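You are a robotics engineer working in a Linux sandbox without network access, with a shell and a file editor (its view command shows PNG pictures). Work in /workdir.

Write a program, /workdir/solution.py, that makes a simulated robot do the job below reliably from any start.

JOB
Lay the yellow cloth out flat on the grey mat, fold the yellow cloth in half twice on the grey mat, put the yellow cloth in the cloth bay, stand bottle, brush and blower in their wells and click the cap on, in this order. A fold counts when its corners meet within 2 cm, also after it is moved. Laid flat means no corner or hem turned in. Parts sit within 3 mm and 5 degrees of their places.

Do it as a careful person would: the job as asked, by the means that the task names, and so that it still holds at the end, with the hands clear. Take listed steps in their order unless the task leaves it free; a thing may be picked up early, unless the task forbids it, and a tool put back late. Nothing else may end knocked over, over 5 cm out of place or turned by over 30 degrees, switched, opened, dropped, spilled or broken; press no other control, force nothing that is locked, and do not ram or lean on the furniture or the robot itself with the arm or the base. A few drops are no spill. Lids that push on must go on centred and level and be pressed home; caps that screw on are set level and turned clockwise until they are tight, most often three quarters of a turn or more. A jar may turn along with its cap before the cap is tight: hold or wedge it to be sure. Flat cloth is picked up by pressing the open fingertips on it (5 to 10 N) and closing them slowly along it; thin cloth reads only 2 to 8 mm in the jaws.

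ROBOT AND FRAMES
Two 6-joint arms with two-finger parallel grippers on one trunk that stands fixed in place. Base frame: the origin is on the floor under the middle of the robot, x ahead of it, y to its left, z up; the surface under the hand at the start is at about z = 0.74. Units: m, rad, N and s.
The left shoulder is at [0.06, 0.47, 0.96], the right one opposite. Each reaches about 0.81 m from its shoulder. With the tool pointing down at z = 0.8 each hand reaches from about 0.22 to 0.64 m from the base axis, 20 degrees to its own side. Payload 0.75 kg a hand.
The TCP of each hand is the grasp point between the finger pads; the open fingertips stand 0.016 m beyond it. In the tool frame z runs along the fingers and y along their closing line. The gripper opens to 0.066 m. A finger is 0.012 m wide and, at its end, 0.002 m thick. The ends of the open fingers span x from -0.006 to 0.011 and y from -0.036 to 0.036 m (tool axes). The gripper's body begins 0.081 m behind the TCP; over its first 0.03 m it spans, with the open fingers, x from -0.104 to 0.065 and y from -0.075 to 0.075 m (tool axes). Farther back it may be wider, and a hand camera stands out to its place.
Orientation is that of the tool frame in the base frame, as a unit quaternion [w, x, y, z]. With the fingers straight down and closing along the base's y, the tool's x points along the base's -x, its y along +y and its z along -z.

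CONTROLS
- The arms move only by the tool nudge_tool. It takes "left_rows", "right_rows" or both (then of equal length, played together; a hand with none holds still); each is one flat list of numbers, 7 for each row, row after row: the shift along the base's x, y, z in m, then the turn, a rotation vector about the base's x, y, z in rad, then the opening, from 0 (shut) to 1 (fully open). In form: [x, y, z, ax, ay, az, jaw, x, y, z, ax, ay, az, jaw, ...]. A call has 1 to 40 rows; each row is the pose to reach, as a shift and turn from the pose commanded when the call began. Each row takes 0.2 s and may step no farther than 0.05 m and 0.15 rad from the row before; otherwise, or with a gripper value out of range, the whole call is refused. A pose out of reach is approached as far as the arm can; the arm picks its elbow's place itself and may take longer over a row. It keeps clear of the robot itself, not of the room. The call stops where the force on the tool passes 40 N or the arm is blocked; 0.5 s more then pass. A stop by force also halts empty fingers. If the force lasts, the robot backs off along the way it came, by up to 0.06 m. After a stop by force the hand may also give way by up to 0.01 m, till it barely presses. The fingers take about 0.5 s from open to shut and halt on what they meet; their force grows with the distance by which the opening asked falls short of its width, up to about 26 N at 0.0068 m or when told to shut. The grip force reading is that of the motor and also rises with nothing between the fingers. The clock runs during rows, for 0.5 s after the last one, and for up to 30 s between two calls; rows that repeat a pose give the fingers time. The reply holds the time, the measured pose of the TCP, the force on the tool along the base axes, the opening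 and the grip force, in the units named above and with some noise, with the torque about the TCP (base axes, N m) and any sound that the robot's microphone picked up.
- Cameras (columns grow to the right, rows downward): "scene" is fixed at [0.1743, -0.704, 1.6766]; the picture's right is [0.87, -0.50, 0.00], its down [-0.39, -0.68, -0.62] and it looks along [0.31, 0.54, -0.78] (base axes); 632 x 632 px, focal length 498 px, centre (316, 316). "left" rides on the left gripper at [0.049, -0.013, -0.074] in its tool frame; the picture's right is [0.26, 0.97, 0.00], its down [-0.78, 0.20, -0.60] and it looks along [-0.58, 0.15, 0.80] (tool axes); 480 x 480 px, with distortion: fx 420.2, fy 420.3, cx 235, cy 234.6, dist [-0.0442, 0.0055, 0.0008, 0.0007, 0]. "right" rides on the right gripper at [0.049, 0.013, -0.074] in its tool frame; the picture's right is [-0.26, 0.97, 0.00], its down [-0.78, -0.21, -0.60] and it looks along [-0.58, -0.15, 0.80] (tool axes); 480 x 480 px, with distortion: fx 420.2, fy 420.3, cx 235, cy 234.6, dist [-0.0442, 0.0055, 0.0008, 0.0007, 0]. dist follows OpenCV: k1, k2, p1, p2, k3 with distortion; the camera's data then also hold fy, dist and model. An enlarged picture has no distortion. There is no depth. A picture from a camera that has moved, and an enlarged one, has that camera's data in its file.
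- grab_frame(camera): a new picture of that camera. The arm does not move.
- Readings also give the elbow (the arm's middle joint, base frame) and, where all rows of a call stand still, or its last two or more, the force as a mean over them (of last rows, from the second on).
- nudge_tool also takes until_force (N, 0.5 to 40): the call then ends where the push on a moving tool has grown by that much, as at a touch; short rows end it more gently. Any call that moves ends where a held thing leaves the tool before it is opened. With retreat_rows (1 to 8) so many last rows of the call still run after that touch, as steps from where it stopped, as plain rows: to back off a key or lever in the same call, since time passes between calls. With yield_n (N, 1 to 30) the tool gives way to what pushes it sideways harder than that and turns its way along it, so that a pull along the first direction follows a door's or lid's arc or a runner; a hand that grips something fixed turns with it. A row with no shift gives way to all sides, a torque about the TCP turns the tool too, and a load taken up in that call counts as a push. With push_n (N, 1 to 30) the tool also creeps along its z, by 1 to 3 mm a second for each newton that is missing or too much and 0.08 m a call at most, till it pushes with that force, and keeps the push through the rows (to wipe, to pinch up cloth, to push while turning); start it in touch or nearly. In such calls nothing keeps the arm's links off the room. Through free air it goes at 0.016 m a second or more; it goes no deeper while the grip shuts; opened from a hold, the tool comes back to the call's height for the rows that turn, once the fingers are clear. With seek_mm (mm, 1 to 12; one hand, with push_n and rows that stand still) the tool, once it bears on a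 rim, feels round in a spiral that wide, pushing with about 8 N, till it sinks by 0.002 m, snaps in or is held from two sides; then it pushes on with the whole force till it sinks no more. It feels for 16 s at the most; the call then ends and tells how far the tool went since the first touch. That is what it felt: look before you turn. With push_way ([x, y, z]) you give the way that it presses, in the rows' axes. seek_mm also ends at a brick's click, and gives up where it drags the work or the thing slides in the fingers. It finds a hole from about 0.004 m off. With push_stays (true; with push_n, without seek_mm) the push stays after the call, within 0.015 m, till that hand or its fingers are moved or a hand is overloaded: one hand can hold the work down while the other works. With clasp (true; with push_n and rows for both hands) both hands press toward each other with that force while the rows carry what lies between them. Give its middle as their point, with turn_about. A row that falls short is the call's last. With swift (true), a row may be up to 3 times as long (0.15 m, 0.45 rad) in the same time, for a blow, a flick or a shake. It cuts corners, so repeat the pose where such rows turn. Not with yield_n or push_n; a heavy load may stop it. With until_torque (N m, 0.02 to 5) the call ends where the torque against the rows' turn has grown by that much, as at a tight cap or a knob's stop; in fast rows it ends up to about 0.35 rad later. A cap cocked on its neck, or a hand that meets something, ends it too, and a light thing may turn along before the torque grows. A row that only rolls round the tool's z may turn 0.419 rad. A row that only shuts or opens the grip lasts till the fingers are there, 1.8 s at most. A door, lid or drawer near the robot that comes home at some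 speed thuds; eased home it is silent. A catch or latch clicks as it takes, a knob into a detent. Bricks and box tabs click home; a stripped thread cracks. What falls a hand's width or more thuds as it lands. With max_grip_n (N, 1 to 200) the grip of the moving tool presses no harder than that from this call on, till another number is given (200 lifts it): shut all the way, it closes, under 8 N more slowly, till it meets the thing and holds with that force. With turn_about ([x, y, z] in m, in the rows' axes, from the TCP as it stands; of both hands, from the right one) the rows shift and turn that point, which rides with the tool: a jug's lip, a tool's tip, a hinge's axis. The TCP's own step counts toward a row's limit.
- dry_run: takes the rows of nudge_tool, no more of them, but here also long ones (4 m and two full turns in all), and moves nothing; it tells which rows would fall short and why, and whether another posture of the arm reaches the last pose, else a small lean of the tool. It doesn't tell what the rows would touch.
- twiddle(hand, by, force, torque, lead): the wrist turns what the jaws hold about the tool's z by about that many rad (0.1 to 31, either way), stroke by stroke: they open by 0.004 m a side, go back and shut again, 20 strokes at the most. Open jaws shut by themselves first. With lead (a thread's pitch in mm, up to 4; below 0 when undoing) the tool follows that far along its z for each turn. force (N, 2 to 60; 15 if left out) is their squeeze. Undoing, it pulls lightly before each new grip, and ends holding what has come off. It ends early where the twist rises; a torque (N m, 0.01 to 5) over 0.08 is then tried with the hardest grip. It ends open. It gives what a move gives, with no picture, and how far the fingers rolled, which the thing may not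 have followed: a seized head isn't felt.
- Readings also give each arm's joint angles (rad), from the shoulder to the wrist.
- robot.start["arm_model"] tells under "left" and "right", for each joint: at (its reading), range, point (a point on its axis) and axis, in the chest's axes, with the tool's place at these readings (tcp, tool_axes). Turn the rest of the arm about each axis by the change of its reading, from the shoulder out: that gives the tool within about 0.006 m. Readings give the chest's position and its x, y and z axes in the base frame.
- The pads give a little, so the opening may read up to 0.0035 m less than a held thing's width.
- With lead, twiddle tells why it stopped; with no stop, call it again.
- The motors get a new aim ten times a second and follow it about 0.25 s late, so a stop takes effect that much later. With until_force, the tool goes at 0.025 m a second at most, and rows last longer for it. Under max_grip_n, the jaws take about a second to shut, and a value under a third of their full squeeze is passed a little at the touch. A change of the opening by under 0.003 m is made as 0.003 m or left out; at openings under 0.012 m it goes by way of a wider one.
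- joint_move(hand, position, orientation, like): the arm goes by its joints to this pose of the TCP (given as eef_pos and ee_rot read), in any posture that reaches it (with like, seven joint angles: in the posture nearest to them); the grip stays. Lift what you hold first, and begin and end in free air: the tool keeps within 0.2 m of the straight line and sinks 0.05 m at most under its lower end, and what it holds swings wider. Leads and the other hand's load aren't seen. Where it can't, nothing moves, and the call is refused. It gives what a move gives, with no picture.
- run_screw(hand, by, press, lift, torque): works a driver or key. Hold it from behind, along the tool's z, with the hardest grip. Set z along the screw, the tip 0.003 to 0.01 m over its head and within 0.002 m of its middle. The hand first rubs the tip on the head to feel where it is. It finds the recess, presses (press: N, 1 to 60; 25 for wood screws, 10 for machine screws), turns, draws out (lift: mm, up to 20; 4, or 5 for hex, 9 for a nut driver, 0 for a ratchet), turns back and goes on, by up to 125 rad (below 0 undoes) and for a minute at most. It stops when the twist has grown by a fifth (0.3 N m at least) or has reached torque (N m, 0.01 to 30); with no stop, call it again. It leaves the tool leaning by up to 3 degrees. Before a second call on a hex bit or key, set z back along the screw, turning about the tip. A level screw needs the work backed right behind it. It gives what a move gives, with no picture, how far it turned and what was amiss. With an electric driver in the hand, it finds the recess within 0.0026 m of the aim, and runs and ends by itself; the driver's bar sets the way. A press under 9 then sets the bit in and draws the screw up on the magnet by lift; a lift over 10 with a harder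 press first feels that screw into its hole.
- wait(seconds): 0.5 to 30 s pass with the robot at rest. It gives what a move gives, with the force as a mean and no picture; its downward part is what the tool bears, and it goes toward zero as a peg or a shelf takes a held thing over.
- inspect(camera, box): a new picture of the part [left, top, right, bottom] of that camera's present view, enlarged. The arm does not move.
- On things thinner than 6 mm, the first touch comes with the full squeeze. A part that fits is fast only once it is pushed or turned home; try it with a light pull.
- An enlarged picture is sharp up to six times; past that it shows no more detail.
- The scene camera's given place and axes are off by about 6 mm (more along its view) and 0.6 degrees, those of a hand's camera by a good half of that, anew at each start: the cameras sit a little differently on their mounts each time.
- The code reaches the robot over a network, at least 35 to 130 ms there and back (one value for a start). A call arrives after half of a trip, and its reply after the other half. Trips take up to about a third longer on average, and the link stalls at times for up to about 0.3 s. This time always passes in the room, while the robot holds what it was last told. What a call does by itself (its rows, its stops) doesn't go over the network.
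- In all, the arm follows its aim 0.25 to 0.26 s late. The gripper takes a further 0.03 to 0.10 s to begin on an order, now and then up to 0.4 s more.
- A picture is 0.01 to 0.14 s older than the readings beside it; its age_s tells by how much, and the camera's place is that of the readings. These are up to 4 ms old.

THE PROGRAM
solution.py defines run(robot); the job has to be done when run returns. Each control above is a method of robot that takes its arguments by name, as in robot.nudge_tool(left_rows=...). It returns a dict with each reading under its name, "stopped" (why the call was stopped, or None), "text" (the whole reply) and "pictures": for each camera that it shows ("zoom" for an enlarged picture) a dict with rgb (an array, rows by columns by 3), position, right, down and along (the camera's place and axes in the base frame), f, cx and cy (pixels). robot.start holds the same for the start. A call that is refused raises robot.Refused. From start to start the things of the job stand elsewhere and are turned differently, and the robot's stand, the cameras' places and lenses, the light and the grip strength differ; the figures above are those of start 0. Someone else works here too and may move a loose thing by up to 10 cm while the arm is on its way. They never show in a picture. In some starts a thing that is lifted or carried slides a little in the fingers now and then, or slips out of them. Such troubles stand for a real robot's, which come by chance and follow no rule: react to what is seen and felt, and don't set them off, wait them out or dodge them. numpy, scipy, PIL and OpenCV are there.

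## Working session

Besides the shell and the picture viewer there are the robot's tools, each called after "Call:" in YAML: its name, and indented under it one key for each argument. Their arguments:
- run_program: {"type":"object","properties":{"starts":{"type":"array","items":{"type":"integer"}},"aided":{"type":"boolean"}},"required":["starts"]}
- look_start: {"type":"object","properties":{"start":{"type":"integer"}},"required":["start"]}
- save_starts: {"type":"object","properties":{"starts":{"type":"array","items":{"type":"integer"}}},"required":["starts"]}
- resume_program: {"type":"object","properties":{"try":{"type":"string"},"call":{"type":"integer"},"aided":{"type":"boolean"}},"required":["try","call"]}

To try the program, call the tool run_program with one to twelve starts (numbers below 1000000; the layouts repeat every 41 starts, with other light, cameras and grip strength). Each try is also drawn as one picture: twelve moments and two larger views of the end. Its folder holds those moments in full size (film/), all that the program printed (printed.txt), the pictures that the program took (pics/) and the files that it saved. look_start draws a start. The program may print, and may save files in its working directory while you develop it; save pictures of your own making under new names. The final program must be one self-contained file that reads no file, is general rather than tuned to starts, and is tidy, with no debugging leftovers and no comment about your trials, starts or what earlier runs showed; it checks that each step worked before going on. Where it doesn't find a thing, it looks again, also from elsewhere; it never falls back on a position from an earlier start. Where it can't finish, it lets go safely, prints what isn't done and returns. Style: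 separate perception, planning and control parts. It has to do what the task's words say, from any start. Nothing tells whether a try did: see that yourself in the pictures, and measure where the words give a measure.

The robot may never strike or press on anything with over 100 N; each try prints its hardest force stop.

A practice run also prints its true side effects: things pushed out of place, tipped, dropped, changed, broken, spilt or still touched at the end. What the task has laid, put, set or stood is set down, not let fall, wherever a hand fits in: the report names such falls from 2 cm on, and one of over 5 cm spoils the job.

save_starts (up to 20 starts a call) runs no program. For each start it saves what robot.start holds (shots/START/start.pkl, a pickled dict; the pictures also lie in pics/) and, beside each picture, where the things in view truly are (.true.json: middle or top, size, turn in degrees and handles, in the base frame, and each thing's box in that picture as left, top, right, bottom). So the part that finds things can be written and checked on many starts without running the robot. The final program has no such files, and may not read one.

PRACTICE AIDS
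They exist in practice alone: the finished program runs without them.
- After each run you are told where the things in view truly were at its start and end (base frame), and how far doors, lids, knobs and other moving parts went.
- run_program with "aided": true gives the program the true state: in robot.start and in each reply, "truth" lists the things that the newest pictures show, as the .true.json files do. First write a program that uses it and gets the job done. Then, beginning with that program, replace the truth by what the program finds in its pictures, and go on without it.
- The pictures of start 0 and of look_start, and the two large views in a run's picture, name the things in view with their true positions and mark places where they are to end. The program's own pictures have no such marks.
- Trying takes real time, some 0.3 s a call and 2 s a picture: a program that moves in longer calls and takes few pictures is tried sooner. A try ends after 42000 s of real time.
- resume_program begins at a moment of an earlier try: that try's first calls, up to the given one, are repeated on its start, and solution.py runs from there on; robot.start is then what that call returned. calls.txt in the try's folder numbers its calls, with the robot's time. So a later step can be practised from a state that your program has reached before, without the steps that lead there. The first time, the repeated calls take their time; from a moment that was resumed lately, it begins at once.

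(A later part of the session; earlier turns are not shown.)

```bash
cd /workdir; cat dev/devrun.py; cat src/p_survey.py; cat src/k_plan.py
```

```text
"""logging harness around src"""
import sys,time,traceback; sys.path.insert(0,'/workdir/dev')
from exp import *
import lib
class Log:
    def __init__(s,robot):
        s.robot=robot; s.truth={}; s.L=[]; s.t0=time.time(); s.f=open('log.txt','w'); s.g=open('trace.txt','w'); s.clock=0; s.n=0; s.stage='start'; s.rig=None; s.events=[]
        s.note(robot.start)
        for n in ('nudge_tool','wait','grab_frame','inspect'):
            def wrapf(f):
                def g(**k):
                    r=f(**k); s.n+=1; s.note(r); s.trace(k,r); return r
                return g
            setattr(robot,n,wrapf(getattr(robot,n)))
        look=Rig.look
        def look2(rig,cam,box=None):
            v=look(rig,cam,box); s.L.append(dict(v=v,stage=s.stage,n=s.n,clock=s.clock,truth=dict(s.truth))); return v
        Rig.look=look2
    def note(s,r):
        s.clock=r.get('clock',s.clock)
        for t in r.get('truth') or []: s.truth[t['name']]=t
        if r.get('stopped'): s.p('STOP',r['stopped'])
        for k in r:
            if 'sound' in k or 'hear' in k: s.p('SOUND',k,r[k])
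        if any(x in r.get('text','') for x in ('click','thud','sound','heard')): s.p('TEXT',[l for l in r['text'].split('\n') if any(x in l for x in ('click','thud','sound','heard'))],[k for k in r if not k.startswith(('left','right'))])
    def trace(s,k,r):
        if 'left_wrist_force' in r: print(s.n,'%.1f'%s.clock,{a:(len(b)//7 if a.endswith('rows') else b) for a,b in k.items()},*[(h[0],r3(r[h+'_eef_pos']),[round(x) for x in r[h+'_wrist_force']],r[h+'_opening']) for h in HANDS],r.get('stopped') or '',file=s.g,flush=True)
    def p(s,*a): print('[%d %.0f]'%(s.n,s.clock),' '.join(map(str,a)).replace('np.float64','').replace('np.True_','True').replace('np.False_','False'),file=s.f,flush=True)
    def P(s,*a): s.p(*a); print('[%.0f]'%s.clock,*a)
    def mine(s,p): return s.rig.calibration.case(np.array(p)-np.r_[s.bay,0])
    def cloth(s):
        t=s.truth['yellow cloth']; return s.mine(t['own_corners']),t['lies_open']
    def wrap(s,cls,name,after=None,before=None):
        f=getattr(cls,name)
        def g(self,*a,**k):
            if before: before(self,*a,**k)
            try: r=f(self,*a,**k)
            except Exception as e: s.p(name,'raised',repr(e)); raise
            if after: after(self,r,*a,**k)
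            return r
        setattr(cls,name,g)
    def zoom(s,c,r=.3):
        v=s.scene; px=v.project(c); h=min(r*v.focal[0]/norm(c-v.pose.p),315); px=np.clip(px,h,631-h)
        return s.rig.look('scene',[px[0]-h,px[1]-h,px[0]+h,px[1]+h])
    def save(s):
        out=[]
        for e in s.L:
            d=e['v'].__dict__.copy(); d['pose']=(d['pose'].p,d['pose'].r); d['read']=(d['read'].p,d['read'].r); d['rgb']=cv2.imencode('.png',d['rgb'])[1].tobytes()
            out.append({**{k:v for k,v in e.items() if k!='v'},'view':d})
        cal=s.rig.calibration; lf=s.rig.room.leaflet
        pickle.dump(dict(L=out,cal=(cal.rough,cal.errors,cal.covariance),bay=getattr(s,'bay',None),events=s.events,leaflet=(lf.p,lf.r)),open('dev.pkl','wb'))
        print('real',round(time.time()-s.t0))
def load_dev(run):
    D=pickle.load(open(f'/workdir/runs/{run}/dev.pkl','rb'))
    cal=Calibration(D['cal'][0][:3],D['cal'][0][3:]); cal.adopt(D['cal'][1]); cal.covariance=D['cal'][2]; D['cal']=cal
    for e in D['L']:
        v=View.__new__(View); v.__dict__.update(e['view']); v.pose=Pose(*v.pose); v.read=Pose(*v.read); v.rgb=cv2.imdecode(np.frombuffer(v.rgb,np.uint8),1); e['v']=v
    D['mine']=lambda p: cal.case(np.array(p)-np.r_[D['bay'],0])
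    return D
def dev_start(d,rig,parts=True):
    d.rig=rig; d.bay=np.array(d.truth['cloth bay']['top'][:2]); d.views=views=survey(rig); cal=rig.calibration
    d.scene=[v for v in views if v.camera=='scene'][0]; lf=rig.room.leaflet
    d.p('doubt',[round(cal.doubt(h,cal.mat([0,.1*-SIDE[h],.78]))*1000,1) for h in HANDS],len(views),len(cal.sightings),'leaflet',r3(cal.mat.inv()(lf.p)),round(np.degrees(bearing(lf.r[:,0]))))
    if parts: true_parts(d)
def true_shape(C):
    """side lengths, skew in degrees, heights"""
    K=C[np.argsort([bearing(c-C.mean(0)) for c in C])]; D=norm((K[:2]-K[2:])[:,:2])
    return 'sides',r3(norm((K-np.roll(K,-1,0))[:,:2])),'skew %.1f'%np.degrees((D[0]-D[1])/CLOTH_SIDE/2**.5),'z',r3(K[:,2]-TABLE),'at',r3(C.mean(0)[:2])
def watch_cloth(d):
    def state(): C,o=d.cloth(); return r3(C),o
    def held(w): 
        C=d.cloth()[0]; return {h[0]:(int(norm(C-w.rig.tip(h)).argmin()),r3(norm(C-w.rig.tip(h)).min()),r3(w.rig.tip(h)),w.rig.opening[h]) for h in w.held}
    d.held=held
    def after_outline(w,o,*a,**k):
        C,op=d.cloth(); d.events.append(dict(kind='outline',stage=d.stage,n=d.n,points=o.points,known=o.known,centre=o.centre,area=o.area,C=C,open=op,tips=[(t.index,t.point,t.out,t.angles) for t in o.tips]))
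        if d.stage=='spread' and o.area>.7*CLOTH_SIDE**2: d.p('outline area %.2f'%(o.area/CLOTH_SIDE**2),'open',op,*true_shape(C))
        else: d.p('outline area %.2f'%(o.area/CLOTH_SIDE**2),state(),[(round(t.score,2),int(norm(C-t.point).argmin()),r3(norm((C-t.point)[:,:2]).min())) for t in o.tips if t.score>.2])
        if d.stage!='spread':
            sh=Sheet(o); d.p('   sheet',r3(sh.sides),'ragged',r3(sh.ragged),'blunt',r3(sh.blunt))
    d.wrap(ClothWork,'outline',after_outline)
    d.wrap(Square,'faults',lambda q,r,a:d.p('   square support %.2f skew %.1f'%(q.support,np.degrees(q.skew)),'corners',r3(q.lack[::16]),'faults',{int(k):r3(q.lack[k]) for k in r}))
    d.wrap(ClothWork,'pinch',lambda w,r,*a,**k:d.p('pinched',held(w),state()),lambda w,holds,jaws,*a,**k:d.p('pinch',{h[0]:(r3(x.tip),round(x.facing,2),round(norm(x.lean),2),jaws[h]) for h,x in holds.items()}))
    d.wrap(ClothWork,'carry',lambda w,r,*a,**k:d.p('carried',held(w),state()))
    d.wrap(ClothWork,'stretch',lambda w,r,*a,**k:d.p('stretched',r3(r),held(w)))
    d.wrap(ClothWork,'release',lambda w,r,*a,**k:d.p('released',state()))
    def laid(w,r,*a,**k): d.p('ACT spread_once',{a:round(float(b),3) for a,b in getattr(w,'v',{}).items()},'fullness',w.fullness,'travel',w.travel); w.v={}
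    d.wrap(ClothWork,'spread_once',laid)
    d.wrap(ClothWork,'draw',lambda w,r,o,q,m:d.p('ACT draw',r3((m-q.pose.p)[:2])))
    d.wrap(ClothWork,'unskew',lambda w,r,o,q:d.p('ACT unskew'))
    d.wrap(ClothWork,'plough',lambda w,r,q,p:d.p('ACT plough',[int(x) for x in p],'lean',w.plough_lean))
    d.wrap(ClothWork,'stroke',None,lambda w,S:d.p('stroke',{h[0]:(r3(a.tip[:2]),r3(b.tip[:2]),round(norm(a.lean),2)) for h,(a,b) in S.items()}))
    d.wrap(ClothWork,'pinch_edge',lambda w,r,*a,**k:d.p('pinched',held(w),state()),lambda w,*a:d.p('pinch edge',state()))
    d.wrap(ClothWork,'scoop',lambda w,r,h,s:(d.p('scooped',h,r3(w.rig.tip(h)),w.rig.opening[h],state()),w.rig.look(h)))
    def hang(rig,r,*a,**k):
        if d.work.held: d.p('hang',held(d.work),state()); d.zoom(np.mean([rig.tip(h) for h in d.work.held],0)-.1*UP,.27)
    d.wrap(Rig,'wait',hang)
def misses(C):
    D=norm(C[:,None]-C[None]); return r3(D[np.triu_indices(4,1)])

def dev_resume(d,rig,run):
    """take the calibration of an earlier try"""
    d.rig=rig
    if isinstance(run,int): cal=load_cal(run); d.bay=cal.bay; pic=pickle.load(open(f'/workdir/dev/cal_{run}.pkl','rb'))[4]; lf=None
    else: D=load_dev(run); cal=D['cal']; d.bay=D['bay']; lf=Pose(*D['leaflet']); pic=pickle.load(open(f'/workdir/shots/{int(run.split("start")[1])}/start.pkl','rb'))['pictures']['scene']
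    rig.calibration=cal; rig.room=Room(cal); d.scene=rig.view('scene',pic)
    for h in HANDS:
        if d.robot.start[h+'_grasp_force']>5: rig.jaw[h]=0.
    if lf is not None: rig.room.leaflet,rig.room.leaflet_half=lf,LEAFLET_HALF+.02
    rig.look('scene'); true_parts(d)
def watch_parts(d):
    def true(n):
        t=d.truth.get(FULL[n]); 
        return (d.mine(t['centre']),round(t['tilt'],1)) if t else (np.zeros(3),None)
    def err(part): c,tilt=true(part.name); return 'err',(np.round((part.middle-c)*1e4)/10).tolist(),'tilt',tilt,'seen',round(np.degrees(np.arccos(np.clip(part.axis[2],-1,1))),1)
    d.perr=err
    def case_err(w):
        t=d.truth['cloth bay']; c=d.mine(t['top']); return r3((w.room.case.p-c)[:2]),r3((c-w.calibration.case.p)[:2])
    d.wrap(PartWork,'examine',lambda w,r,n:d.p('examined',n,r3(w.calibration.case.inv()(r.middle)[:2]),*err(r)))
    d.wrap(PartWork,'search',lambda w,r,n:d.P('searched',n,*err(r)))
    d.wrap(PartWork,'pick',lambda w,r,g:d.p('picked',g.part.name,'pitch',g.pitch,'opening',w.rig.opening['right'],w.rig.reply['right_grasp_force'],'held',r3(w.held.p)))
    d.wrap(PartWork,'look_in_hand',lambda w,r,p,lifted=True:d.p('in hand' if lifted else 'gripped','case',case_err(w),(np.round(w.held.p*1e4)/10).tolist(),*err(Part(p.name,w.rig.tool('right')@w.held))))
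    d.wrap(PartWork,'let_go',lambda w,r,g:d.p('let go',g.part.name,r3(w.calibration.case.inv()(w.room.parts[g.part.name].pose.p))))
    d.wrap(PartWork,'sits',lambda w,r,n,*a:d.P('sits',n,r,'true',(np.round((true(n)[0]-seat_of(w.room,n).middle)*1e4)/10).tolist(),true(n)[1]))
    d.wrap(PartWork,'find_case',lambda w,r:d.p('case',case_err(w)))
    d.wrap(PartWork,'press_cap'); d.wrap(PartWork,'sink'); d.wrap(PartWork,'set_aside')
# ======================================================================================================
# Control: the first look round
# ======================================================================================================
# Looks as (x, y of the target, distance, swing, tilt, roll): the right hand's in the case's frame, the left's in the mat's.
SURVEY = [{"right": (-0.13, 0.0, 0.42, 0.0, -0.35, 0.0), "left": (0.0, 0.12, 0.42, 0.0, -0.3, 0.0)},
          {"right": (-0.12, -0.13, 0.38, -0.8, -0.15, 0.0)},
          {"right": (-0.12, 0.13, 0.38, 0.7, -0.15, 0.0), "left": (0.0, 0.1, 0.33, 0.5, 0.2, -0.5)},
          {"right": (0.05, 0.0, 0.3, -0.7, 0.0, -0.3), "left": (-0.05, 0.1, 0.3, -0.5, 0.1, 0.6)},
          {"right": (0.0, 0.3, 0.3, 0.3, 0.2, -0.6), "left": (0.0, 0.2, 0.4, -0.2, -0.2, -0.3)}]


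def survey(rig):
    """Find the mat, the case and the leaflet, and calibrate both arms. Gives the pictures taken."""
    views = [rig.view(camera, picture) for camera, picture in rig.robot.start["pictures"].items()]
    arms = {hand: rig.arm(hand) for hand in HANDS}
    places = find_fixtures(views, arms)
    for facing in (0.0, 0.6, -0.6):
        if places is None:
            rig.follow({hand: joint_path(rig.joints[hand], arms[hand].joints(Pose([0.36, -0.3 * SIDE[hand], 1.1], tool_turn(facing))))
                        for hand in HANDS}, hold=1)
            views += [rig.look(camera) for camera in ("scene",) + HANDS]
            places = find_fixtures(views, arms)
    if places is None:
        raise Failed("the mat and the case are not to be seen")
    calibration = rig.calibration = Calibration(*places)
    room = rig.room = Room(calibration)
    for view in sorted(views, key=lambda view: view.camera != "scene"):
        if view.camera in HANDS:
            calibration.add_fingers(view)
        calibration.add(view)
    frames = {"right": "case", "left": "mat"}
    for looks in SURVEY:
        goals = {}
        for hand, (x, y, distance, *how) in looks.items():
            target = calibration.fixtures[frames[hand]]([x, y, TABLE])
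            goal = plan_view(room, hand, target, distance, {**rig.joints, **goals} if goals else None, *how)
            goals.update({} if goal is None else {hand: goal})
        views += rig.look_from(goals)
    leaflet = find_leaflet(views, calibration)
    if leaflet is not None:
        room.leaflet, room.leaflet_half = leaflet, LEAFLET_HALF + 0.02
    for x, roll in ((0.33, 0.0), (0.5, 2.7)):  # the postures of the second fold
        holds = {hand: Hold([x, -0.07 - 0.13 * SIDE[hand], 0.93], -SIDE[hand] * roll, 0.75 * SIDE[hand] * LEFTWARD) for hand in HANDS}
        goals = {hand: room.admits(hand, hold.pose, JAW_SPAN, 0.03) for hand, hold in holds.items()}
        views += rig.look_from({hand: goal for hand, goal in goals.items() if goal is not None})
    for view in views:
        view.pose = calibration.camera_pose(view)
    calibration.grey = mat_grey(views, calibration)
    return views
# ======================================================================================================
# Planning: the room and paths through it
# ======================================================================================================
ARM_GAP = 0.03
LEAST_WRIST_BEND = 0.3  # nearer to straight, the wrist would have to spin
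LEVEL = np.zeros(3)
AHEAD, LEFTWARD = heading(0), heading(np.pi / 2)


def finger_points(opening):
    """Points on the edges of both fingers, in the tool frame."""
    tip = np.array([[-0.001, 0, 0.0155], [0.010, 0, 0.0155], [0.010, 0.003, 0.0155], [-0.001, 0.003, 0.0155]])
    root = np.array([[-0.022, 0.005, -0.046], [0.022, 0.005, -0.046], [0.022, 0.027, -0.046], [-0.022, 0.027, -0.046]])
    edges = np.linspace(tip, root, 7)
    points = np.vstack([edges.reshape(-1, 3), (edges[:, 2] + edges[:, 3]) / 2]) + [0, opening / 2, 0]
    return np.vstack([points, points * [1, -1, 1]])


class Room:
    """What the arms must keep clear of: the table, the platform, the case, the leaflet and the loose parts."""

    def __init__(self, calibration):
        self.calibration = calibration
        self.parts, self.bay_filled = {}, False
        self.pushed_case = None  # the case's frame, once it has been touched
        self.leaflet, self.leaflet_half = calibration.mat @ Pose([MAT_HALF - 0.075, 0, 0], np.eye(3)), 0.36

    @property
    def case(self):
        return self.pushed_case or self.calibration.case

    def on_table(self, point):
        """Whether a point is over the part of the table that the job's things can be on."""
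        x, y, _ = self.calibration.case.inv()(point)
        before_leaflet = self.leaflet.inv()(point)[0] < 0 or abs(self.leaflet.inv()(point)[1]) > self.leaflet_half
        return bool(-0.225 < x < 0.32 and -0.36 < y < 0.8 and before_leaflet)

    def distance(self, points, skip=()):
        """How far points are from all but the table."""
        in_case, (x, y, z) = self.case.inv()(points), self.leaflet.inv()(points).T
        before = (z - TABLE) * np.sin(LEAFLET_LEAN) - x * np.cos(LEAFLET_LEAN)
        gaps = [np.maximum(before, np.maximum(z - LEAFLET_TOP, np.abs(y) - self.leaflet_half))]
        if "case" not in skip:
            to_wall = BAY_HALF - np.abs(in_case[:, :2]).max(1)
            outside = np.minimum(box_distance(in_case, CASE_BOX, CASE_TOP), box_distance(in_case, BOARD_BOX, BOARD_TOP))
            gaps.append(np.where((to_wall > 0) & (not self.bay_filled), np.hypot(to_wall, np.maximum(z - CASE_TOP, 0)), outside))
        gaps += [part.distance(points) for name, part in self.parts.items() if name not in skip]
        return np.min(gaps, 0)

    def clearance(self, hand, q, opening=JAW_SPAN, skip=(), load=None):
        """The arm's least gap to the room; its fingers may touch the table. `load`: balls in the tool frame."""
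        arm = self.calibration.arm[hand]
        tool = arm.tool(q)
        centres, radii = (column[FINGER_BALLS:-10] for column in robot_balls(arm, q))
        gaps = [np.minimum(self.distance(centres, skip), centres[:, 2] - TABLE) - radii,
                box_distance(centres, (-1, PLATFORM_FRONT - 0.03, -1, 1), PLATFORM_TOP) - radii,
                self.distance(tool(finger_points(opening)), skip)]
        if load is not None:
            gaps.append(self.distance(tool(load[:, :3]), skip) - load[:, 3])
        return min(gap.min() for gap in gaps)

    def arms_apart(self, joints):
        (a, a_radii), (b, b_radii) = (robot_balls(self.calibration.arm[hand], joints[hand]) for hand in HANDS)
        return (norm(a[:, None] - b[None]) - a_radii[:, None] - b_radii[None]).min()

    def admits(self, hand, pose, opening, margin=0.01, joints=None, **options):
        """The joint readings for a pose that is well within reach and clear, also of the other arm's `joints`."""
        arm = self.calibration.arm[hand]
        q = arm.joints(pose)
        farther = pose.shifted(0.016 * unit(at_height(pose.p - SHOULDER[hand], 0)))
        if q is None or q[4] < LEAST_WRIST_BEND or arm.joints(farther) is None:
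            return None
        if joints is not None and self.arms_apart({**joints, hand: q}) < ARM_GAP:
            return None
        return q if self.clearance(hand, q, opening, **options) >= margin else None


def straight_path(arm, q, poses, counts=None):
    """Joint readings that take the tool from q along straight lines through the poses, or None."""
    path, last = [q], arm.tool(q)
    for k, pose in enumerate(poses):
        count = counts[k] if counts else steps_between(last, pose)
        for t in np.arange(1, count + 1) / count:
            q = arm.joints(last.towards(pose, t), path[-1])
            if q is None or np.abs(q - path[-1]).max() > 0.6:
                return None
            path.append(q)
        last = pose


def steps_between(a, b):
    shift, turn = a.gap(b)
    return int(max(shift / 0.015, turn / 0.06)) + 1


def joint_path(q, goal):
    return np.linspace(q, goal, int(np.abs(goal - q).max() / 0.04) + 2)


def stretch_paths(paths):
    """Resample the hands' paths to one length."""
    count = max(len(path) for path in paths.values())
    return {hand: resample(path, np.linspace(0, len(path) - 1, count)) for hand, path in paths.items()}


def resample(path, places):
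    return np.column_stack([np.interp(places, np.arange(len(path)), column) for column in np.transpose(path)])


def free_paths(room, hand, q, goal, opening, load=None):
    """Paths from q to the goal's joints that keep clear of the room, the shortest first."""
    arm = room.calibration.arm[hand]
    ends = [room.clearance(hand, end, opening, load=load) for end in (q, goal)]
    low = min(arm.tool(end).p[2] for end in (q, goal))
    for height in (0.0, 0.87, 0.93, 1.0, 1.07, 1.14):
        legs = []
        for end in (q, goal):
            pose = arm.tool(end)
            inward = unit(at_height(SHOULDER[hand] - pose.p, 0)) * max(0, height - pose.p[2])
            options = (straight_path(arm, end, [Pose(at_height(pose.p + share * inward, max(pose.p[2], height)), pose.r)])
                       for share in (0, 0.3, 0.7))
            legs.append(next((leg for leg in options if leg is not None), None))
        if legs[0] is None or legs[1] is None:
            continue
        across = joint_path(legs[0][-1], legs[1][-1])
        tight = [(legs[0], min(ends[0], 0.02) - 0.004), (across, min(*ends, 0.035) - 0.003),
                 (legs[1], min(ends[1], 0.02) - 0.004)]
        if (all(room.clearance(hand, step, opening, load=load) >= margin for leg, margin in tight for step in leg)
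                and all(arm.tool(step).p[2] >= max(min(low, 0.9) - 0.01, 0.83) for step in across)):
            yield np.vstack([legs[0], across[1:], legs[1][-2::-1]])


def looking_pose(hand, target, turn, distance):
    """The tool pose with this turn whose camera has the target in the free middle of its picture."""
    mount = CAMERA_MOUNT[hand]
    sight = turn @ mount.r @ unit([-0.03 * SIDE[hand], -0.14, 1])
    return Pose(target - distance * sight - turn @ mount.p, turn)


def plan_view(room, hand, target, distance, joints=None, swing=0.0, tilt=-0.3, roll=0.0, load=None):
    """Joint readings from which the hand's camera sees the target, as nearly as asked as the arm can; or None."""
    options = sorted(((abs(more) + 0.6 * abs(turn) + 5 * nearer, more, turn, nearer) for nearer in (0, 0.06, 0.12)
                      for more in (0, -0.15, 0.15, 0.3, 0.45, 0.6, 0.8, 1.0) for turn in (0, 0.4, -0.4, 0.9, -0.9)))
    for _, more, turn, nearer in options:
        facing = bearing(target - SHOULDER[hand]) + swing + turn
        pose = looking_pose(hand, target, tool_turn(facing, tilt + more, roll), max(distance - nearer, 0.17))
        q = room.admits(hand, pose, JAW_SPAN, 0.035, joints, load=load)
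        if q is not None and pose.p[2] > TABLE + 0.06:
            return q
    return None


def resting_joints(room, hand):
    return room.calibration.arm[hand].joints(Pose([0.36, -0.42 * SIDE[hand], 1.07], tool_turn(0.0)))
```

```bash
cd /workdir; for s in 3 9 17; do echo "== $s"; grep -E "pinched|stretched|ACT|outline area|square|FLAT|f1 |f2 " runs/047_start$s/log.txt | cut -c1-230 | head -42; done
```

```text
== 3
[42 74] outline area 0.25 ([[447, 339, 745], [441, 244, 741], [618, 188, 742], [566, 379, 741]], 0.24) [((0.82), 1, 4), ((0.49), 2, 35), ((0.66), 3, 64), ((0.22), 3, 27), ((1.0), 0, 5), ((0.57), 1, 23)]
[50 93] pinched {'l': (0, 26, [477, 329, 743], 0.0017)} ([[456, 339, 756], [439, 258, 741], [619, 188, 743], [566, 382, 741]], 0.23)
[57 107] outline area 0.32 ([[404, -42, 752], [467, 17, 741], [573, 221, 746], [367, 170, 741]], 0.3) [((0.77), 3, 4), ((1.0), 0, 9), ((0.26), 2, 5)]
[65 119] pinched {'r': (0, 32, [414, -15, 740], 0.002)} ([[398, -37, 757], [467, 17, 741], [573, 221, 746], [367, 170, 741]], 0.3)
[70 127] outline area 0.37 ([[417, -139, 809], [461, -60, 741], [561, 154, 742], [328, 31, 742]], 0.32) [((1.0), 2, 1), ((0.82), 3, 2)]
[78 143] pinched {'r': (0, 33, [421, -107, 809], 0.002), 'l': (3, 25, [352, 29, 742], 0.0022)} ([[417, -139, 811], [461, -62, 741], [558, 153, 742], [329, 22, 749]], 0.3)
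[82 154] stretched 258 {'r': (0, 31, [457, -118, 839], 0.002), 'l': (3, 24, [454, 139, 815], 0.0022)}
[88 168] ACT spread_once {'flip': 0.0, 'span': 0.25, 'l': 0.0, 'r': 0.0} fullness 1.25 travel 0.34
[94 174] outline area 0.77 open 0.77 sides [282, 306, 244, 293] skew 2.4 z [18, 4, 6, 14] at [405, -51]
[94 174]    square support 0.56 skew 2.2 corners [51, 6, 5, 69] faults {0: 51, 48: 69, 42: 20}
[101 190] ACT draw [100, 2]
[107 197] outline area 0.99 open 0.98 sides [312, 310, 314, 315] skew 1.4 z [5, 4, 4, 3] at [478, -62]
[107 197]    square support 0.94 skew 1.0 corners [2, 6, 0, 2] faults {}
[107 197] FLAT after 128 0.98 sides [312, 310, 314, 315] skew 1.4 z [5, 4, 4, 3] at [478, -62]
[114 216] pinched {'l': (2, 142, [480, 81, 743], 0.0025), 'r': (1, 140, [484, -208, 743], 0.0084)} ([[341, -228, 743], [624, -213, 744], [621, 99, 743], [335, 89, 744]], 0.9)
[127 242] outline area 0.50 ([[615, -17, 741], [599, -4, 747], [288, -13, 744], [297, -19, 741]], 0.48) [((0.46), 3, 129), ((1.0), 0, 182), ((1.0), 0, 148), ((0.87), 1, 8), ((1.0), 2, 4)]
[127 242] f1 lead 0.0 top-bottom far/near [-15, 14, 6] [-9, 7, 3] sheet [322, 165, 320, 137] 12 [4, 1, 3, 2] 127
[170 308] outline area 0.27 ([[608, -18, 741], [594, -5, 741], [583, 22, 742], [588, 8, 746]], 0.26) [((0.21), 0, 189), ((1.0), 0, 158), ((1.0), 2, 6), ((0.45), 2, 129)]
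[171 308] f2 (0.0, 0.0, 0.02) max 47 near-far [-14, 27, 3] sheet [161, 200, 156, 150] 20 [2, 13, 13, 8] 171
[175 313] outline area 0.26 ([[608, -18, 741], [594, -5, 741], [583, 22, 742], [588, 8, 746]], 0.26) [((0.33), 0, 192), ((0.74), 0, 139), ((0.39), 0, 111), ((0.88), 2, 4), ((0.4), 2, 128)]
[181 329] pinched {'r': (1, 9, [582, 3, 748], 0.0042)} ([[599, -8, 741], [586, 5, 740], [582, 22, 753], [592, 13, 755]], 0.25)
[184 337] outline area 0.25 ([[578, -14, 741], [564, -2, 745], [418, -108, 778], [414, -113, 788]], 0.33) [((1.0), 0, 154), ((0.44), 1, 1)]
[191 349] pinched {'r': (3, 16, [409, -104, 800], 0.0039), 'l': (1, 12, [562, -27, 749], 0.0031)} ([[567, -15, 748], [557, -17, 745], [418, -107, 781], [414, -114, 790]], 0.29)
[194 358] stretched 232 {'r': (3, 15, [460, -117, 841], 0.0039), 'l': (0, 12, [450, 113, 809], 0.0031)}
[200 380] ACT spread_once {'flip': 0.0, 'span': 0.224, 'l': 0.0, 'r': 0.0} fullness 1.25 travel 0.34
[206 388] outline area 0.26 ([[262, 69, 746], [258, 52, 756], [305, -185, 752], [287, -187, 750]], 0.32) [((0.64), 3, 11), ((0.56), 2, 29), ((1.0), 0, 141)]
[214 404] pinched {'l': (0, 117, [388, 52, 743], 0.0025), 'r': (2, 12, [325, -186, 744], 0.0025)} ([[273, 71, 751], [272, 54, 760], [315, -180, 748], [297, -185, 752]], 0.3)
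[216 409] stretched 256 {'l': (0, 120, [460, 112, 835], 0.0025), 'r': (3, 112, [459, -143, 838], 0.0025)}
[222 425] ACT spread_once {'flip': 1.0, 'span': 0.248, 'l': 1.0, 'r': 1.0} fullness 1.25 travel 0.34
[229 436] outline area 0.43 ([[423, 72, 755], [409, 88, 754], [364, -200, 741], [405, -221, 741]], 0.44) [((1.0), 3, 2), ((0.21), 0, 7), ((0.27), 1, 123)]
== 9
[43 78] outline area 0.24 ([[437, 318, 754], [463, 253, 741], [576, 144, 744], [569, 327, 757]], 0.22) [((0.73), 2, 37), ((0.45), 2, 4), ((1.0), 3, 79), ((1.0), 0, 14)]
[49 95] pinched {'l': (0, 35, [469, 304, 743], 0.0023)} ([[439, 314, 757], [461, 256, 741], [576, 144, 744], [569, 327, 756]], 0.21)
[56 108] outline area 0.36 ([[359, -52, 757], [386, 106, 759], [566, 150, 743], [382, 248, 741]], 0.36) [((1.0), 0, 10), ((0.96), 2, 46), ((0.77), 3, 3)]
[56 108] ACT spread_once {} fullness 1.0 travel 0.34
[59 112] outline area 0.34 ([[359, -52, 757], [386, 106, 759], [566, 150, 743], [382, 248, 741]], 0.36) [((1.0), 0, 10), ((0.79), 2, 48), ((1.0), 2, 4), ((0.75), 2, 19), ((0.85), 3, 4)]
[68 125] pinched {'l': (3, 3, [396, 230, 742], 0.0023), 'r': (0, 34, [372, -27, 740], 0.0016)} ([[369, -51, 764], [389, 113, 758], [565, 151, 741], [394, 231, 740]], 0.35)
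[71 132] stretched 282 {'l': (3, 8, [394, 129, 820], 0.0023), 'r': (0, 29, [397, -153, 832], 0.0016)}
[77 147] ACT spread_once {'flip': 0.0, 'span': 0.274, 'l': 1.0, 'r': 0.0} fullness 1.0 travel 0.34
[83 154] outline area 0.94 open 0.93 sides [289, 292, 307, 290] skew 5.5 z [17, 1, 1, 1] at [386, -50]
[83 154]    square support 0.65 skew 3.2 corners [28, 21, 8, 20] faults {0: 28, 16: 21, 48: 20}
[92 171] ACT draw [35, -7]
[99 180] outline area 0.98 open 0.97 sides [303, 292, 309, 300] skew 4.8 z [2, 1, 1, 1] at [415, -60]
[99 180]    square support 0.82 skew 1.5 corners [11, 22, 5, 14] faults {0: 11, 16: 22, 48: 14}
[106 194] ACT plough [0, 48] lean 0.04
[113 204] outline area 0.99 open 0.98 sides [308, 303, 312, 306] skew 3.3 z [4, 10, 1, 1] at [384, -71]
[113 204]    square support 0.91 skew 2.0 corners [6, 3, 6, 10] faults {48: 10}
[121 220] ACT draw [34, 10]
[128 230] outline area 0.99 open 0.98 sides [309, 306, 314, 304] skew 3.3 z [4, 11, 1, 1] at [417, -67]
[128 230]    square support 0.94 skew 2.0 corners [7, 1, 5, 10] faults {48: 10}
[135 243] ACT plough [48] lean 0.04
[141 249] outline area 1.00 open 0.98 sides [308, 306, 314, 309] skew 2.2 z [4, 11, 1, 1] at [389, -40]
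[141 249]    square support 0.93 skew 0.8 corners [5, 3, 5, 8] faults {}
[149 263] ACT draw [28, -20]
[156 273] outline area 1.00 open 0.97 sides [309, 309, 314, 307] skew 2.1 z [4, 11, 1, 1] at [415, -58]
[156 273]    square support 0.92 skew 0.8 corners [5, 0, 4, 8] faults {}
[156 273] FLAT after 201 0.97 sides [309, 309, 314, 307] skew 2.1 z [4, 11, 1, 1] at [415, -58]
[162 287] pinched {'l': (3, 141, [424, 82, 743], 0.0023), 'r': (1, 138, [416, -203, 742], 0.0021)} ([[272, -218, 743], [553, -212, 751], [564, 97, 741], [283, 93, 741]], 0.9)
[175 311] outline area 0.52 ([[581, -9, 743], [569, 0, 750], [264, -10, 746], [273, -21, 742]], 0.51) [((0.89), 3, 140), ((0.8), 0, 149), ((0.9), 0, 10), ((1.0), 2, 4)]
[175 311] f1 lead 0.0 top-bottom far/near [-12, 10, 7] [-9, 11, 4] sheet [324, 165, 317, 148] 4 [1, 6, 2, 1] 175
[218 381] outline area 0.27 ([[581, -11, 742], [572, -2, 747], [575, 11, 747], [571, -7, 758]], 0.26) [((1.0), 3, 201), ((0.59), 0, 153), ((0.57), 0, 122), ((0.76), 2, 17), ((0.77), 1, 134)]
[219 381] f2 (0.0, 0.0, 0.02) max 24 near-far [-3, 9, 8] sheet [163, 185, 153, 150] 14 [0, 13, 6, 0] 219
[228 395] pinched {'r': (3, 131, [518, -113, 749], 0.003)} ([[569, 11, 741], [561, 21, 744], [568, 32, 742], [562, 10, 756]], 0.24)
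[235 409] outline area 0.26 ([[479, -331, 753], [477, -331, 755], [495, -329, 754], [474, -351, 767]], 0.26) [((0.8), 3, 191), ((0.87), 3, 133), ((0.83), 2, 3), ((0.55), 3, 135)]
== 17
[42 74] outline area 0.20 ([[394, 209, 753], [444, 121, 741], [590, 70, 743], [464, 259, 741]], 0.23) [((1.0), 0, 9), ((0.33), 1, 26), ((0.22), 1, 22), ((1.0), 2, 4), ((0.88), 3, 94), ((0.46), 3, 6)]
[50 86] pinched {'l': (0, 29, [416, 203, 742], 0.0014)} ([[393, 204, 760], [442, 122, 741], [590, 70, 743], [464, 259, 741]], 0.22)
[57 99] outline area 0.35 ([[402, -39, 751], [435, 66, 741], [599, 73, 749], [420, 205, 741]], 0.35) [((1.0), 0, 9), ((1.0), 2, 2)]
[65 116] pinched {'r': (0, 28, [413, -15, 740], 0.0019)} ([[403, -39, 751], [435, 66, 741], [599, 73, 749], [419, 205, 741]], 0.35)
[70 123] outline area 0.49 ([[405, -131, 802], [421, 59, 741], [618, 96, 745], [366, 96, 741]], 0.41) [((1.0), 2, 1)]
[77 138] pinched {'r': (0, 27, [406, -104, 807], 0.0019), 'l': (2, 8, [610, 99, 745], 0.0026)} ([[405, -131, 805], [422, 58, 742], [618, 99, 747], [366, 94, 741]], 0.41)
[82 151] stretched 360 {'r': (0, 27, [453, -153, 842], 0.0019), 'l': (2, 10, [447, 207, 839], 0.0024)}
[85 161] ACT spread_once {} fullness 1.6 travel 0.34
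[88 165] outline area 0.51 ([[488, -218, 752], [390, -5, 741], [512, 178, 741], [333, -17, 741]], 0.51) [((1.0), 0, 8), ((1.0), 2, 12)]
[98 185] pinched {'l': (3, 8, [331, -27, 743], 0.0017), 'r': (0, 25, [482, -195, 740], 0.0037)} ([[489, -215, 753], [388, -5, 741], [495, 187, 741], [337, -24, 740]], 0.5)
[100 190] stretched 234 {'l': (3, 28, [448, 104, 828], 0.0015), 'r': (0, 26, [450, -130, 833], 0.0017)}
[106 205] ACT spread_once {'flip': 0.0, 'span': 0.226, 'l': 0.0, 'r': 0.0} fullness 1.6 travel 0.34
[113 214] outline area 0.80 open 0.82 sides [244, 286, 302, 291] skew 4.0 z [1, 2, 8, 6] at [396, -130]
[113 214]    square support 0.45 skew 3.5 corners [55, 37, 6, 31] faults {0: 55, 16: 37, 48: 31, 5: 45}
[121 228] ACT draw [74, -4]
[127 234] outline area 0.98 open 0.97 sides [307, 297, 308, 307] skew 3.6 z [1, 15, 8, 1] at [452, -132]
[127 234]    square support 0.86 skew 1.8 corners [5, 12, 3, 7] faults {16: 12}
[134 246] ACT draw [-31, -5]
[141 254] outline area 0.99 open 0.97 sides [307, 300, 314, 308] skew 3.4 z [1, 16, 7, 2] at [422, -134]
[141 254]    square support 0.95 skew 1.2 corners [5, 0, 3, 5] faults {}
[148 267] ACT draw [37, -2]
[155 276] outline area 1.00 open 0.98 sides [308, 303, 312, 314] skew 2.9 z [1, 17, 8, 2] at [456, -139]
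[155 276]    square support 0.92 skew 1.8 corners [3, 8, 0, 3] faults {}
[163 291] ACT unskew
[170 300] outline area 1.00 open 0.99 sides [307, 304, 313, 316] skew 2.5 z [1, 17, 8, 1] at [455, -139]
[170 300]    square support 0.93 skew 1.0 corners [1, 8, 2, 1] faults {}
[170 300] FLAT after 231 0.99 sides [307, 304, 313, 316] skew 2.5 z [1, 17, 8, 1] at [455, -139]
[177 316] pinched {'l': (2, 142, [460, 2, 745], 0.0024), 'r': (1, 133, [467, -286, 742], 0.0024)} ([[323, -307, 741], [599, -284, 757], [600, 23, 746], [314, 11, 741]], 0.91)
[190 339] outline area 0.52 ([[601, -10, 741], [583, -6, 758], [279, -12, 745], [285, -23, 741]], 0.5) [((0.94), 3, 135), ((1.0), 0, 151), ((1.0), 0, 12), ((0.97), 2, 4)]
[190 339] f1 lead 0.0 top-bottom far/near [-18, 5, 17] [-5, 11, 4] sheet [319, 166, 319, 150] 11 [2, 4, 2, 6] 190
[232 403] outline area 0.26 ([[596, -9, 741], [587, 3, 744], [590, 17, 742], [590, 1, 749]], 0.26) [((0.22), 0, 190), ((0.9), 0, 152), ((0.9), 2, 11), ((0.53), 1, 136)]
[233 403] f2 (0.0, 0.0, 0.02) max 27 near-far [-1, 12, 3] sheet [154, 182, 155, 151] 16 [6, 12, 2, 9] 233
[242 419] pinched {'r': (0, 135, [538, -111, 749], 0.0034)} ([[584, 15, 741], [573, 25, 744], [575, 38, 742], [580, 17, 748]], 0.24)
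[251 435] outline area 0.24 ([[525, -426, 753], [521, -427, 758], [529, -420, 760], [534, -446, 760]], 0.25) [((0.25), 3, 192), ((0.83), 3, 126), ((1.0), 0, 3), ((0.81), 1, 133)]
```

```bash
cd /workdir; sed -n 172,208p src/n_cloth.py; cat dev/heaps.py dev/corners2.py; ls runs | grep -c 047
```

```text
            tip = at_height(middle - SIDE[hand] * span / 2 * LEFTWARD, TABLE + height)
            facing = hold.facing + wrap(bearing(way - SIDE[hand] * LEFTWARD) - hold.facing - self.held[hand])
            home = bearing(tip - SHOULDER[hand])
            holds[hand] = Hold(tip, np.clip(facing, home - 2.2, home + 2.2))
        return holds

    def take_from_heap(self, outline):
        """Take the likeliest corner with the right hand, draw it out, and take a second one with the left."""
        rig, mat = self.rig, self.calibration.mat
        options = [(tip.score * freshness(tip, self.worn) * np.exp(-0.3 * plan[1]) * (1.3 if hand == "right" else 1), hand, tip)
                   for tip in outline.tips for hand in HANDS for plan in [plan_tip_pinch(self.room, hand, tip, True)] if plan]
        if not options:
            raise Failed("no corner of the cloth is in reach")
        _, hand, tip = max(options, key=lambda option: option[0])
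        self.pinch_tips({hand: tip}, {hand: True})
        place = np.array([mat.p[0] - 0.08, -0.03, TABLE])
        if hand == "left":
            self.drag("left", place + 0.012 * UP, 0.1)
            self.release(0.6)
            self.middle = place + 0.12 * LEFTWARD
            outline = self.outline(["left"], 0.4)
            self.worn = [place - 0.02 * LEFTWARD]
            if choose_pair(self.room, edge_candidates(outline, self.worn)):
                return None
            self.pinch_tips({"right": outline.tip_near(self.worn[0])}, {"right": True})
        self.drag("right", place - 0.07 * LEFTWARD + 0.07 * UP, 0.07, 0.5 * LEFTWARD)
        self.middle = place + 0.08 * LEFTWARD
        outline, held = self.outline(["left"], 0.42), at_height(rig.tip("right"), TABLE)
        options = [(tip.score * np.exp(-0.3 * plan[1] - (max(0, apart - 0.2) / 0.12) ** 2), tip) for tip in outline.tips
                   for apart in [norm(tip.point - held)] if apart > 0.09
                   for plan in [plan_tip_pinch(self.room, "left", tip, True, 0.0, rig.joints)] if plan]
        if not options:
            raise Failed("no second corner is in reach")
        tip = max(options, key=lambda option: option[0])[1]
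        self.pinch_tips({"left": tip}, {"left": True})
        return outline

"""python heaps.py out cols half batch index: the index-th outline of each start"""
from corners2 import *
T=[]
for run in sorted(glob.glob(f'/workdir/runs/{sys.argv[4]}_start*'))[:int(sys.argv[6]) if len(sys.argv)>6 else 99]:
    D=load_dev(run.split('/')[-1]); ev=[e for e in D['events'] if e['kind']=='outline']
    for i in eval(sys.argv[5]):
        E=ev[i]; h=float(sys.argv[3]); img,to=topimg(views_at(D,E['n']),D['cal'],E['centre'],h,h/200)
        for k,c in enumerate(E['C']): cv2.circle(img,to(c),2,(255,0,0),-1); cv2.putText(img,f'{k}:{int((c[2]-TABLE)*1000)}',tuple(np.add(to(c),6)),0,.45,(255,0,0),1)
        for t in E['tips']:
            t=Tip(*t)
            if t.score>.2: cv2.line(img,to(t.point),to(t.point+.03*t.score*t.out),(0,255,0),1)
        T.append((img,run.split('start')[-1]+' #%d'%i))
montage([t[0] for t in T],sys.argv[1],int(sys.argv[2]),400,[t[1] for t in T])
"""python corners2.py out RUN:clock ...: close top views of the four corners"""
import sys; sys.path.insert(0,'/workdir/dev')
from sheet import *
def views_at(D,n):
    L=D['L']; i=[k for k,e in enumerate(L) if e['n']==n][0]; e=L[i]; vs=[e['v']]; j=i-1
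    while j>=0 and L[j]['v'].camera!='scene' and np.allclose(L[j]['truth']['yellow cloth']['own_corners'],e['truth']['yellow cloth']['own_corners'],atol=.002) and len(vs)<5: vs.append(L[j]['v']); j-=1
    return vs
def event_at(D,clock):
    ck={e['n']:e['clock'] for e in D['L']}
    return min([e for e in D['events'] if e['kind']=='outline' and e['n'] in ck],key=lambda e:abs(ck[e['n']]-clock))
if __name__=='__main__':
    T=[];cache={}
    for a in sys.argv[4:]:
        run,clock=a.split(':'); run=run.replace('_','_start'); D=cache[run]=cache.get(run) or load_dev(run); E=event_at(D,float(clock)); vs=views_at(D,E['n'])
        img,to=topimg(vs,D['cal'],E['centre'],float(sys.argv[3]),float(sys.argv[3])/250)
        for k,c in enumerate(E['C']): cv2.circle(img,to(c),2,(255,0,0),-1); cv2.putText(img,str(int((c[2]-TABLE)*1000)),tuple(np.add(to(c),6)),0,.45,(255,0,0),1)
        T.append((img,a))
    montage([t[0] for t in T],sys.argv[1],int(sys.argv[2]),500,[t[1] for t in T])
12
```

```bash
cd /workdir/dev; python heaps.py /tmp/h.png 4 0.2 047 "[0]" && python heaps.py /tmp/h2.png 4 0.2 047 "[1]"; ls -la /tmp/h.png /tmp/h2.png
```

```text
-rw-r--r-- 1 agent agent 1898468 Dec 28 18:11 /tmp/h.png
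-rw-r--r-- 1 agent agent 1940817 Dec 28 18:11 /tmp/h2.png
```

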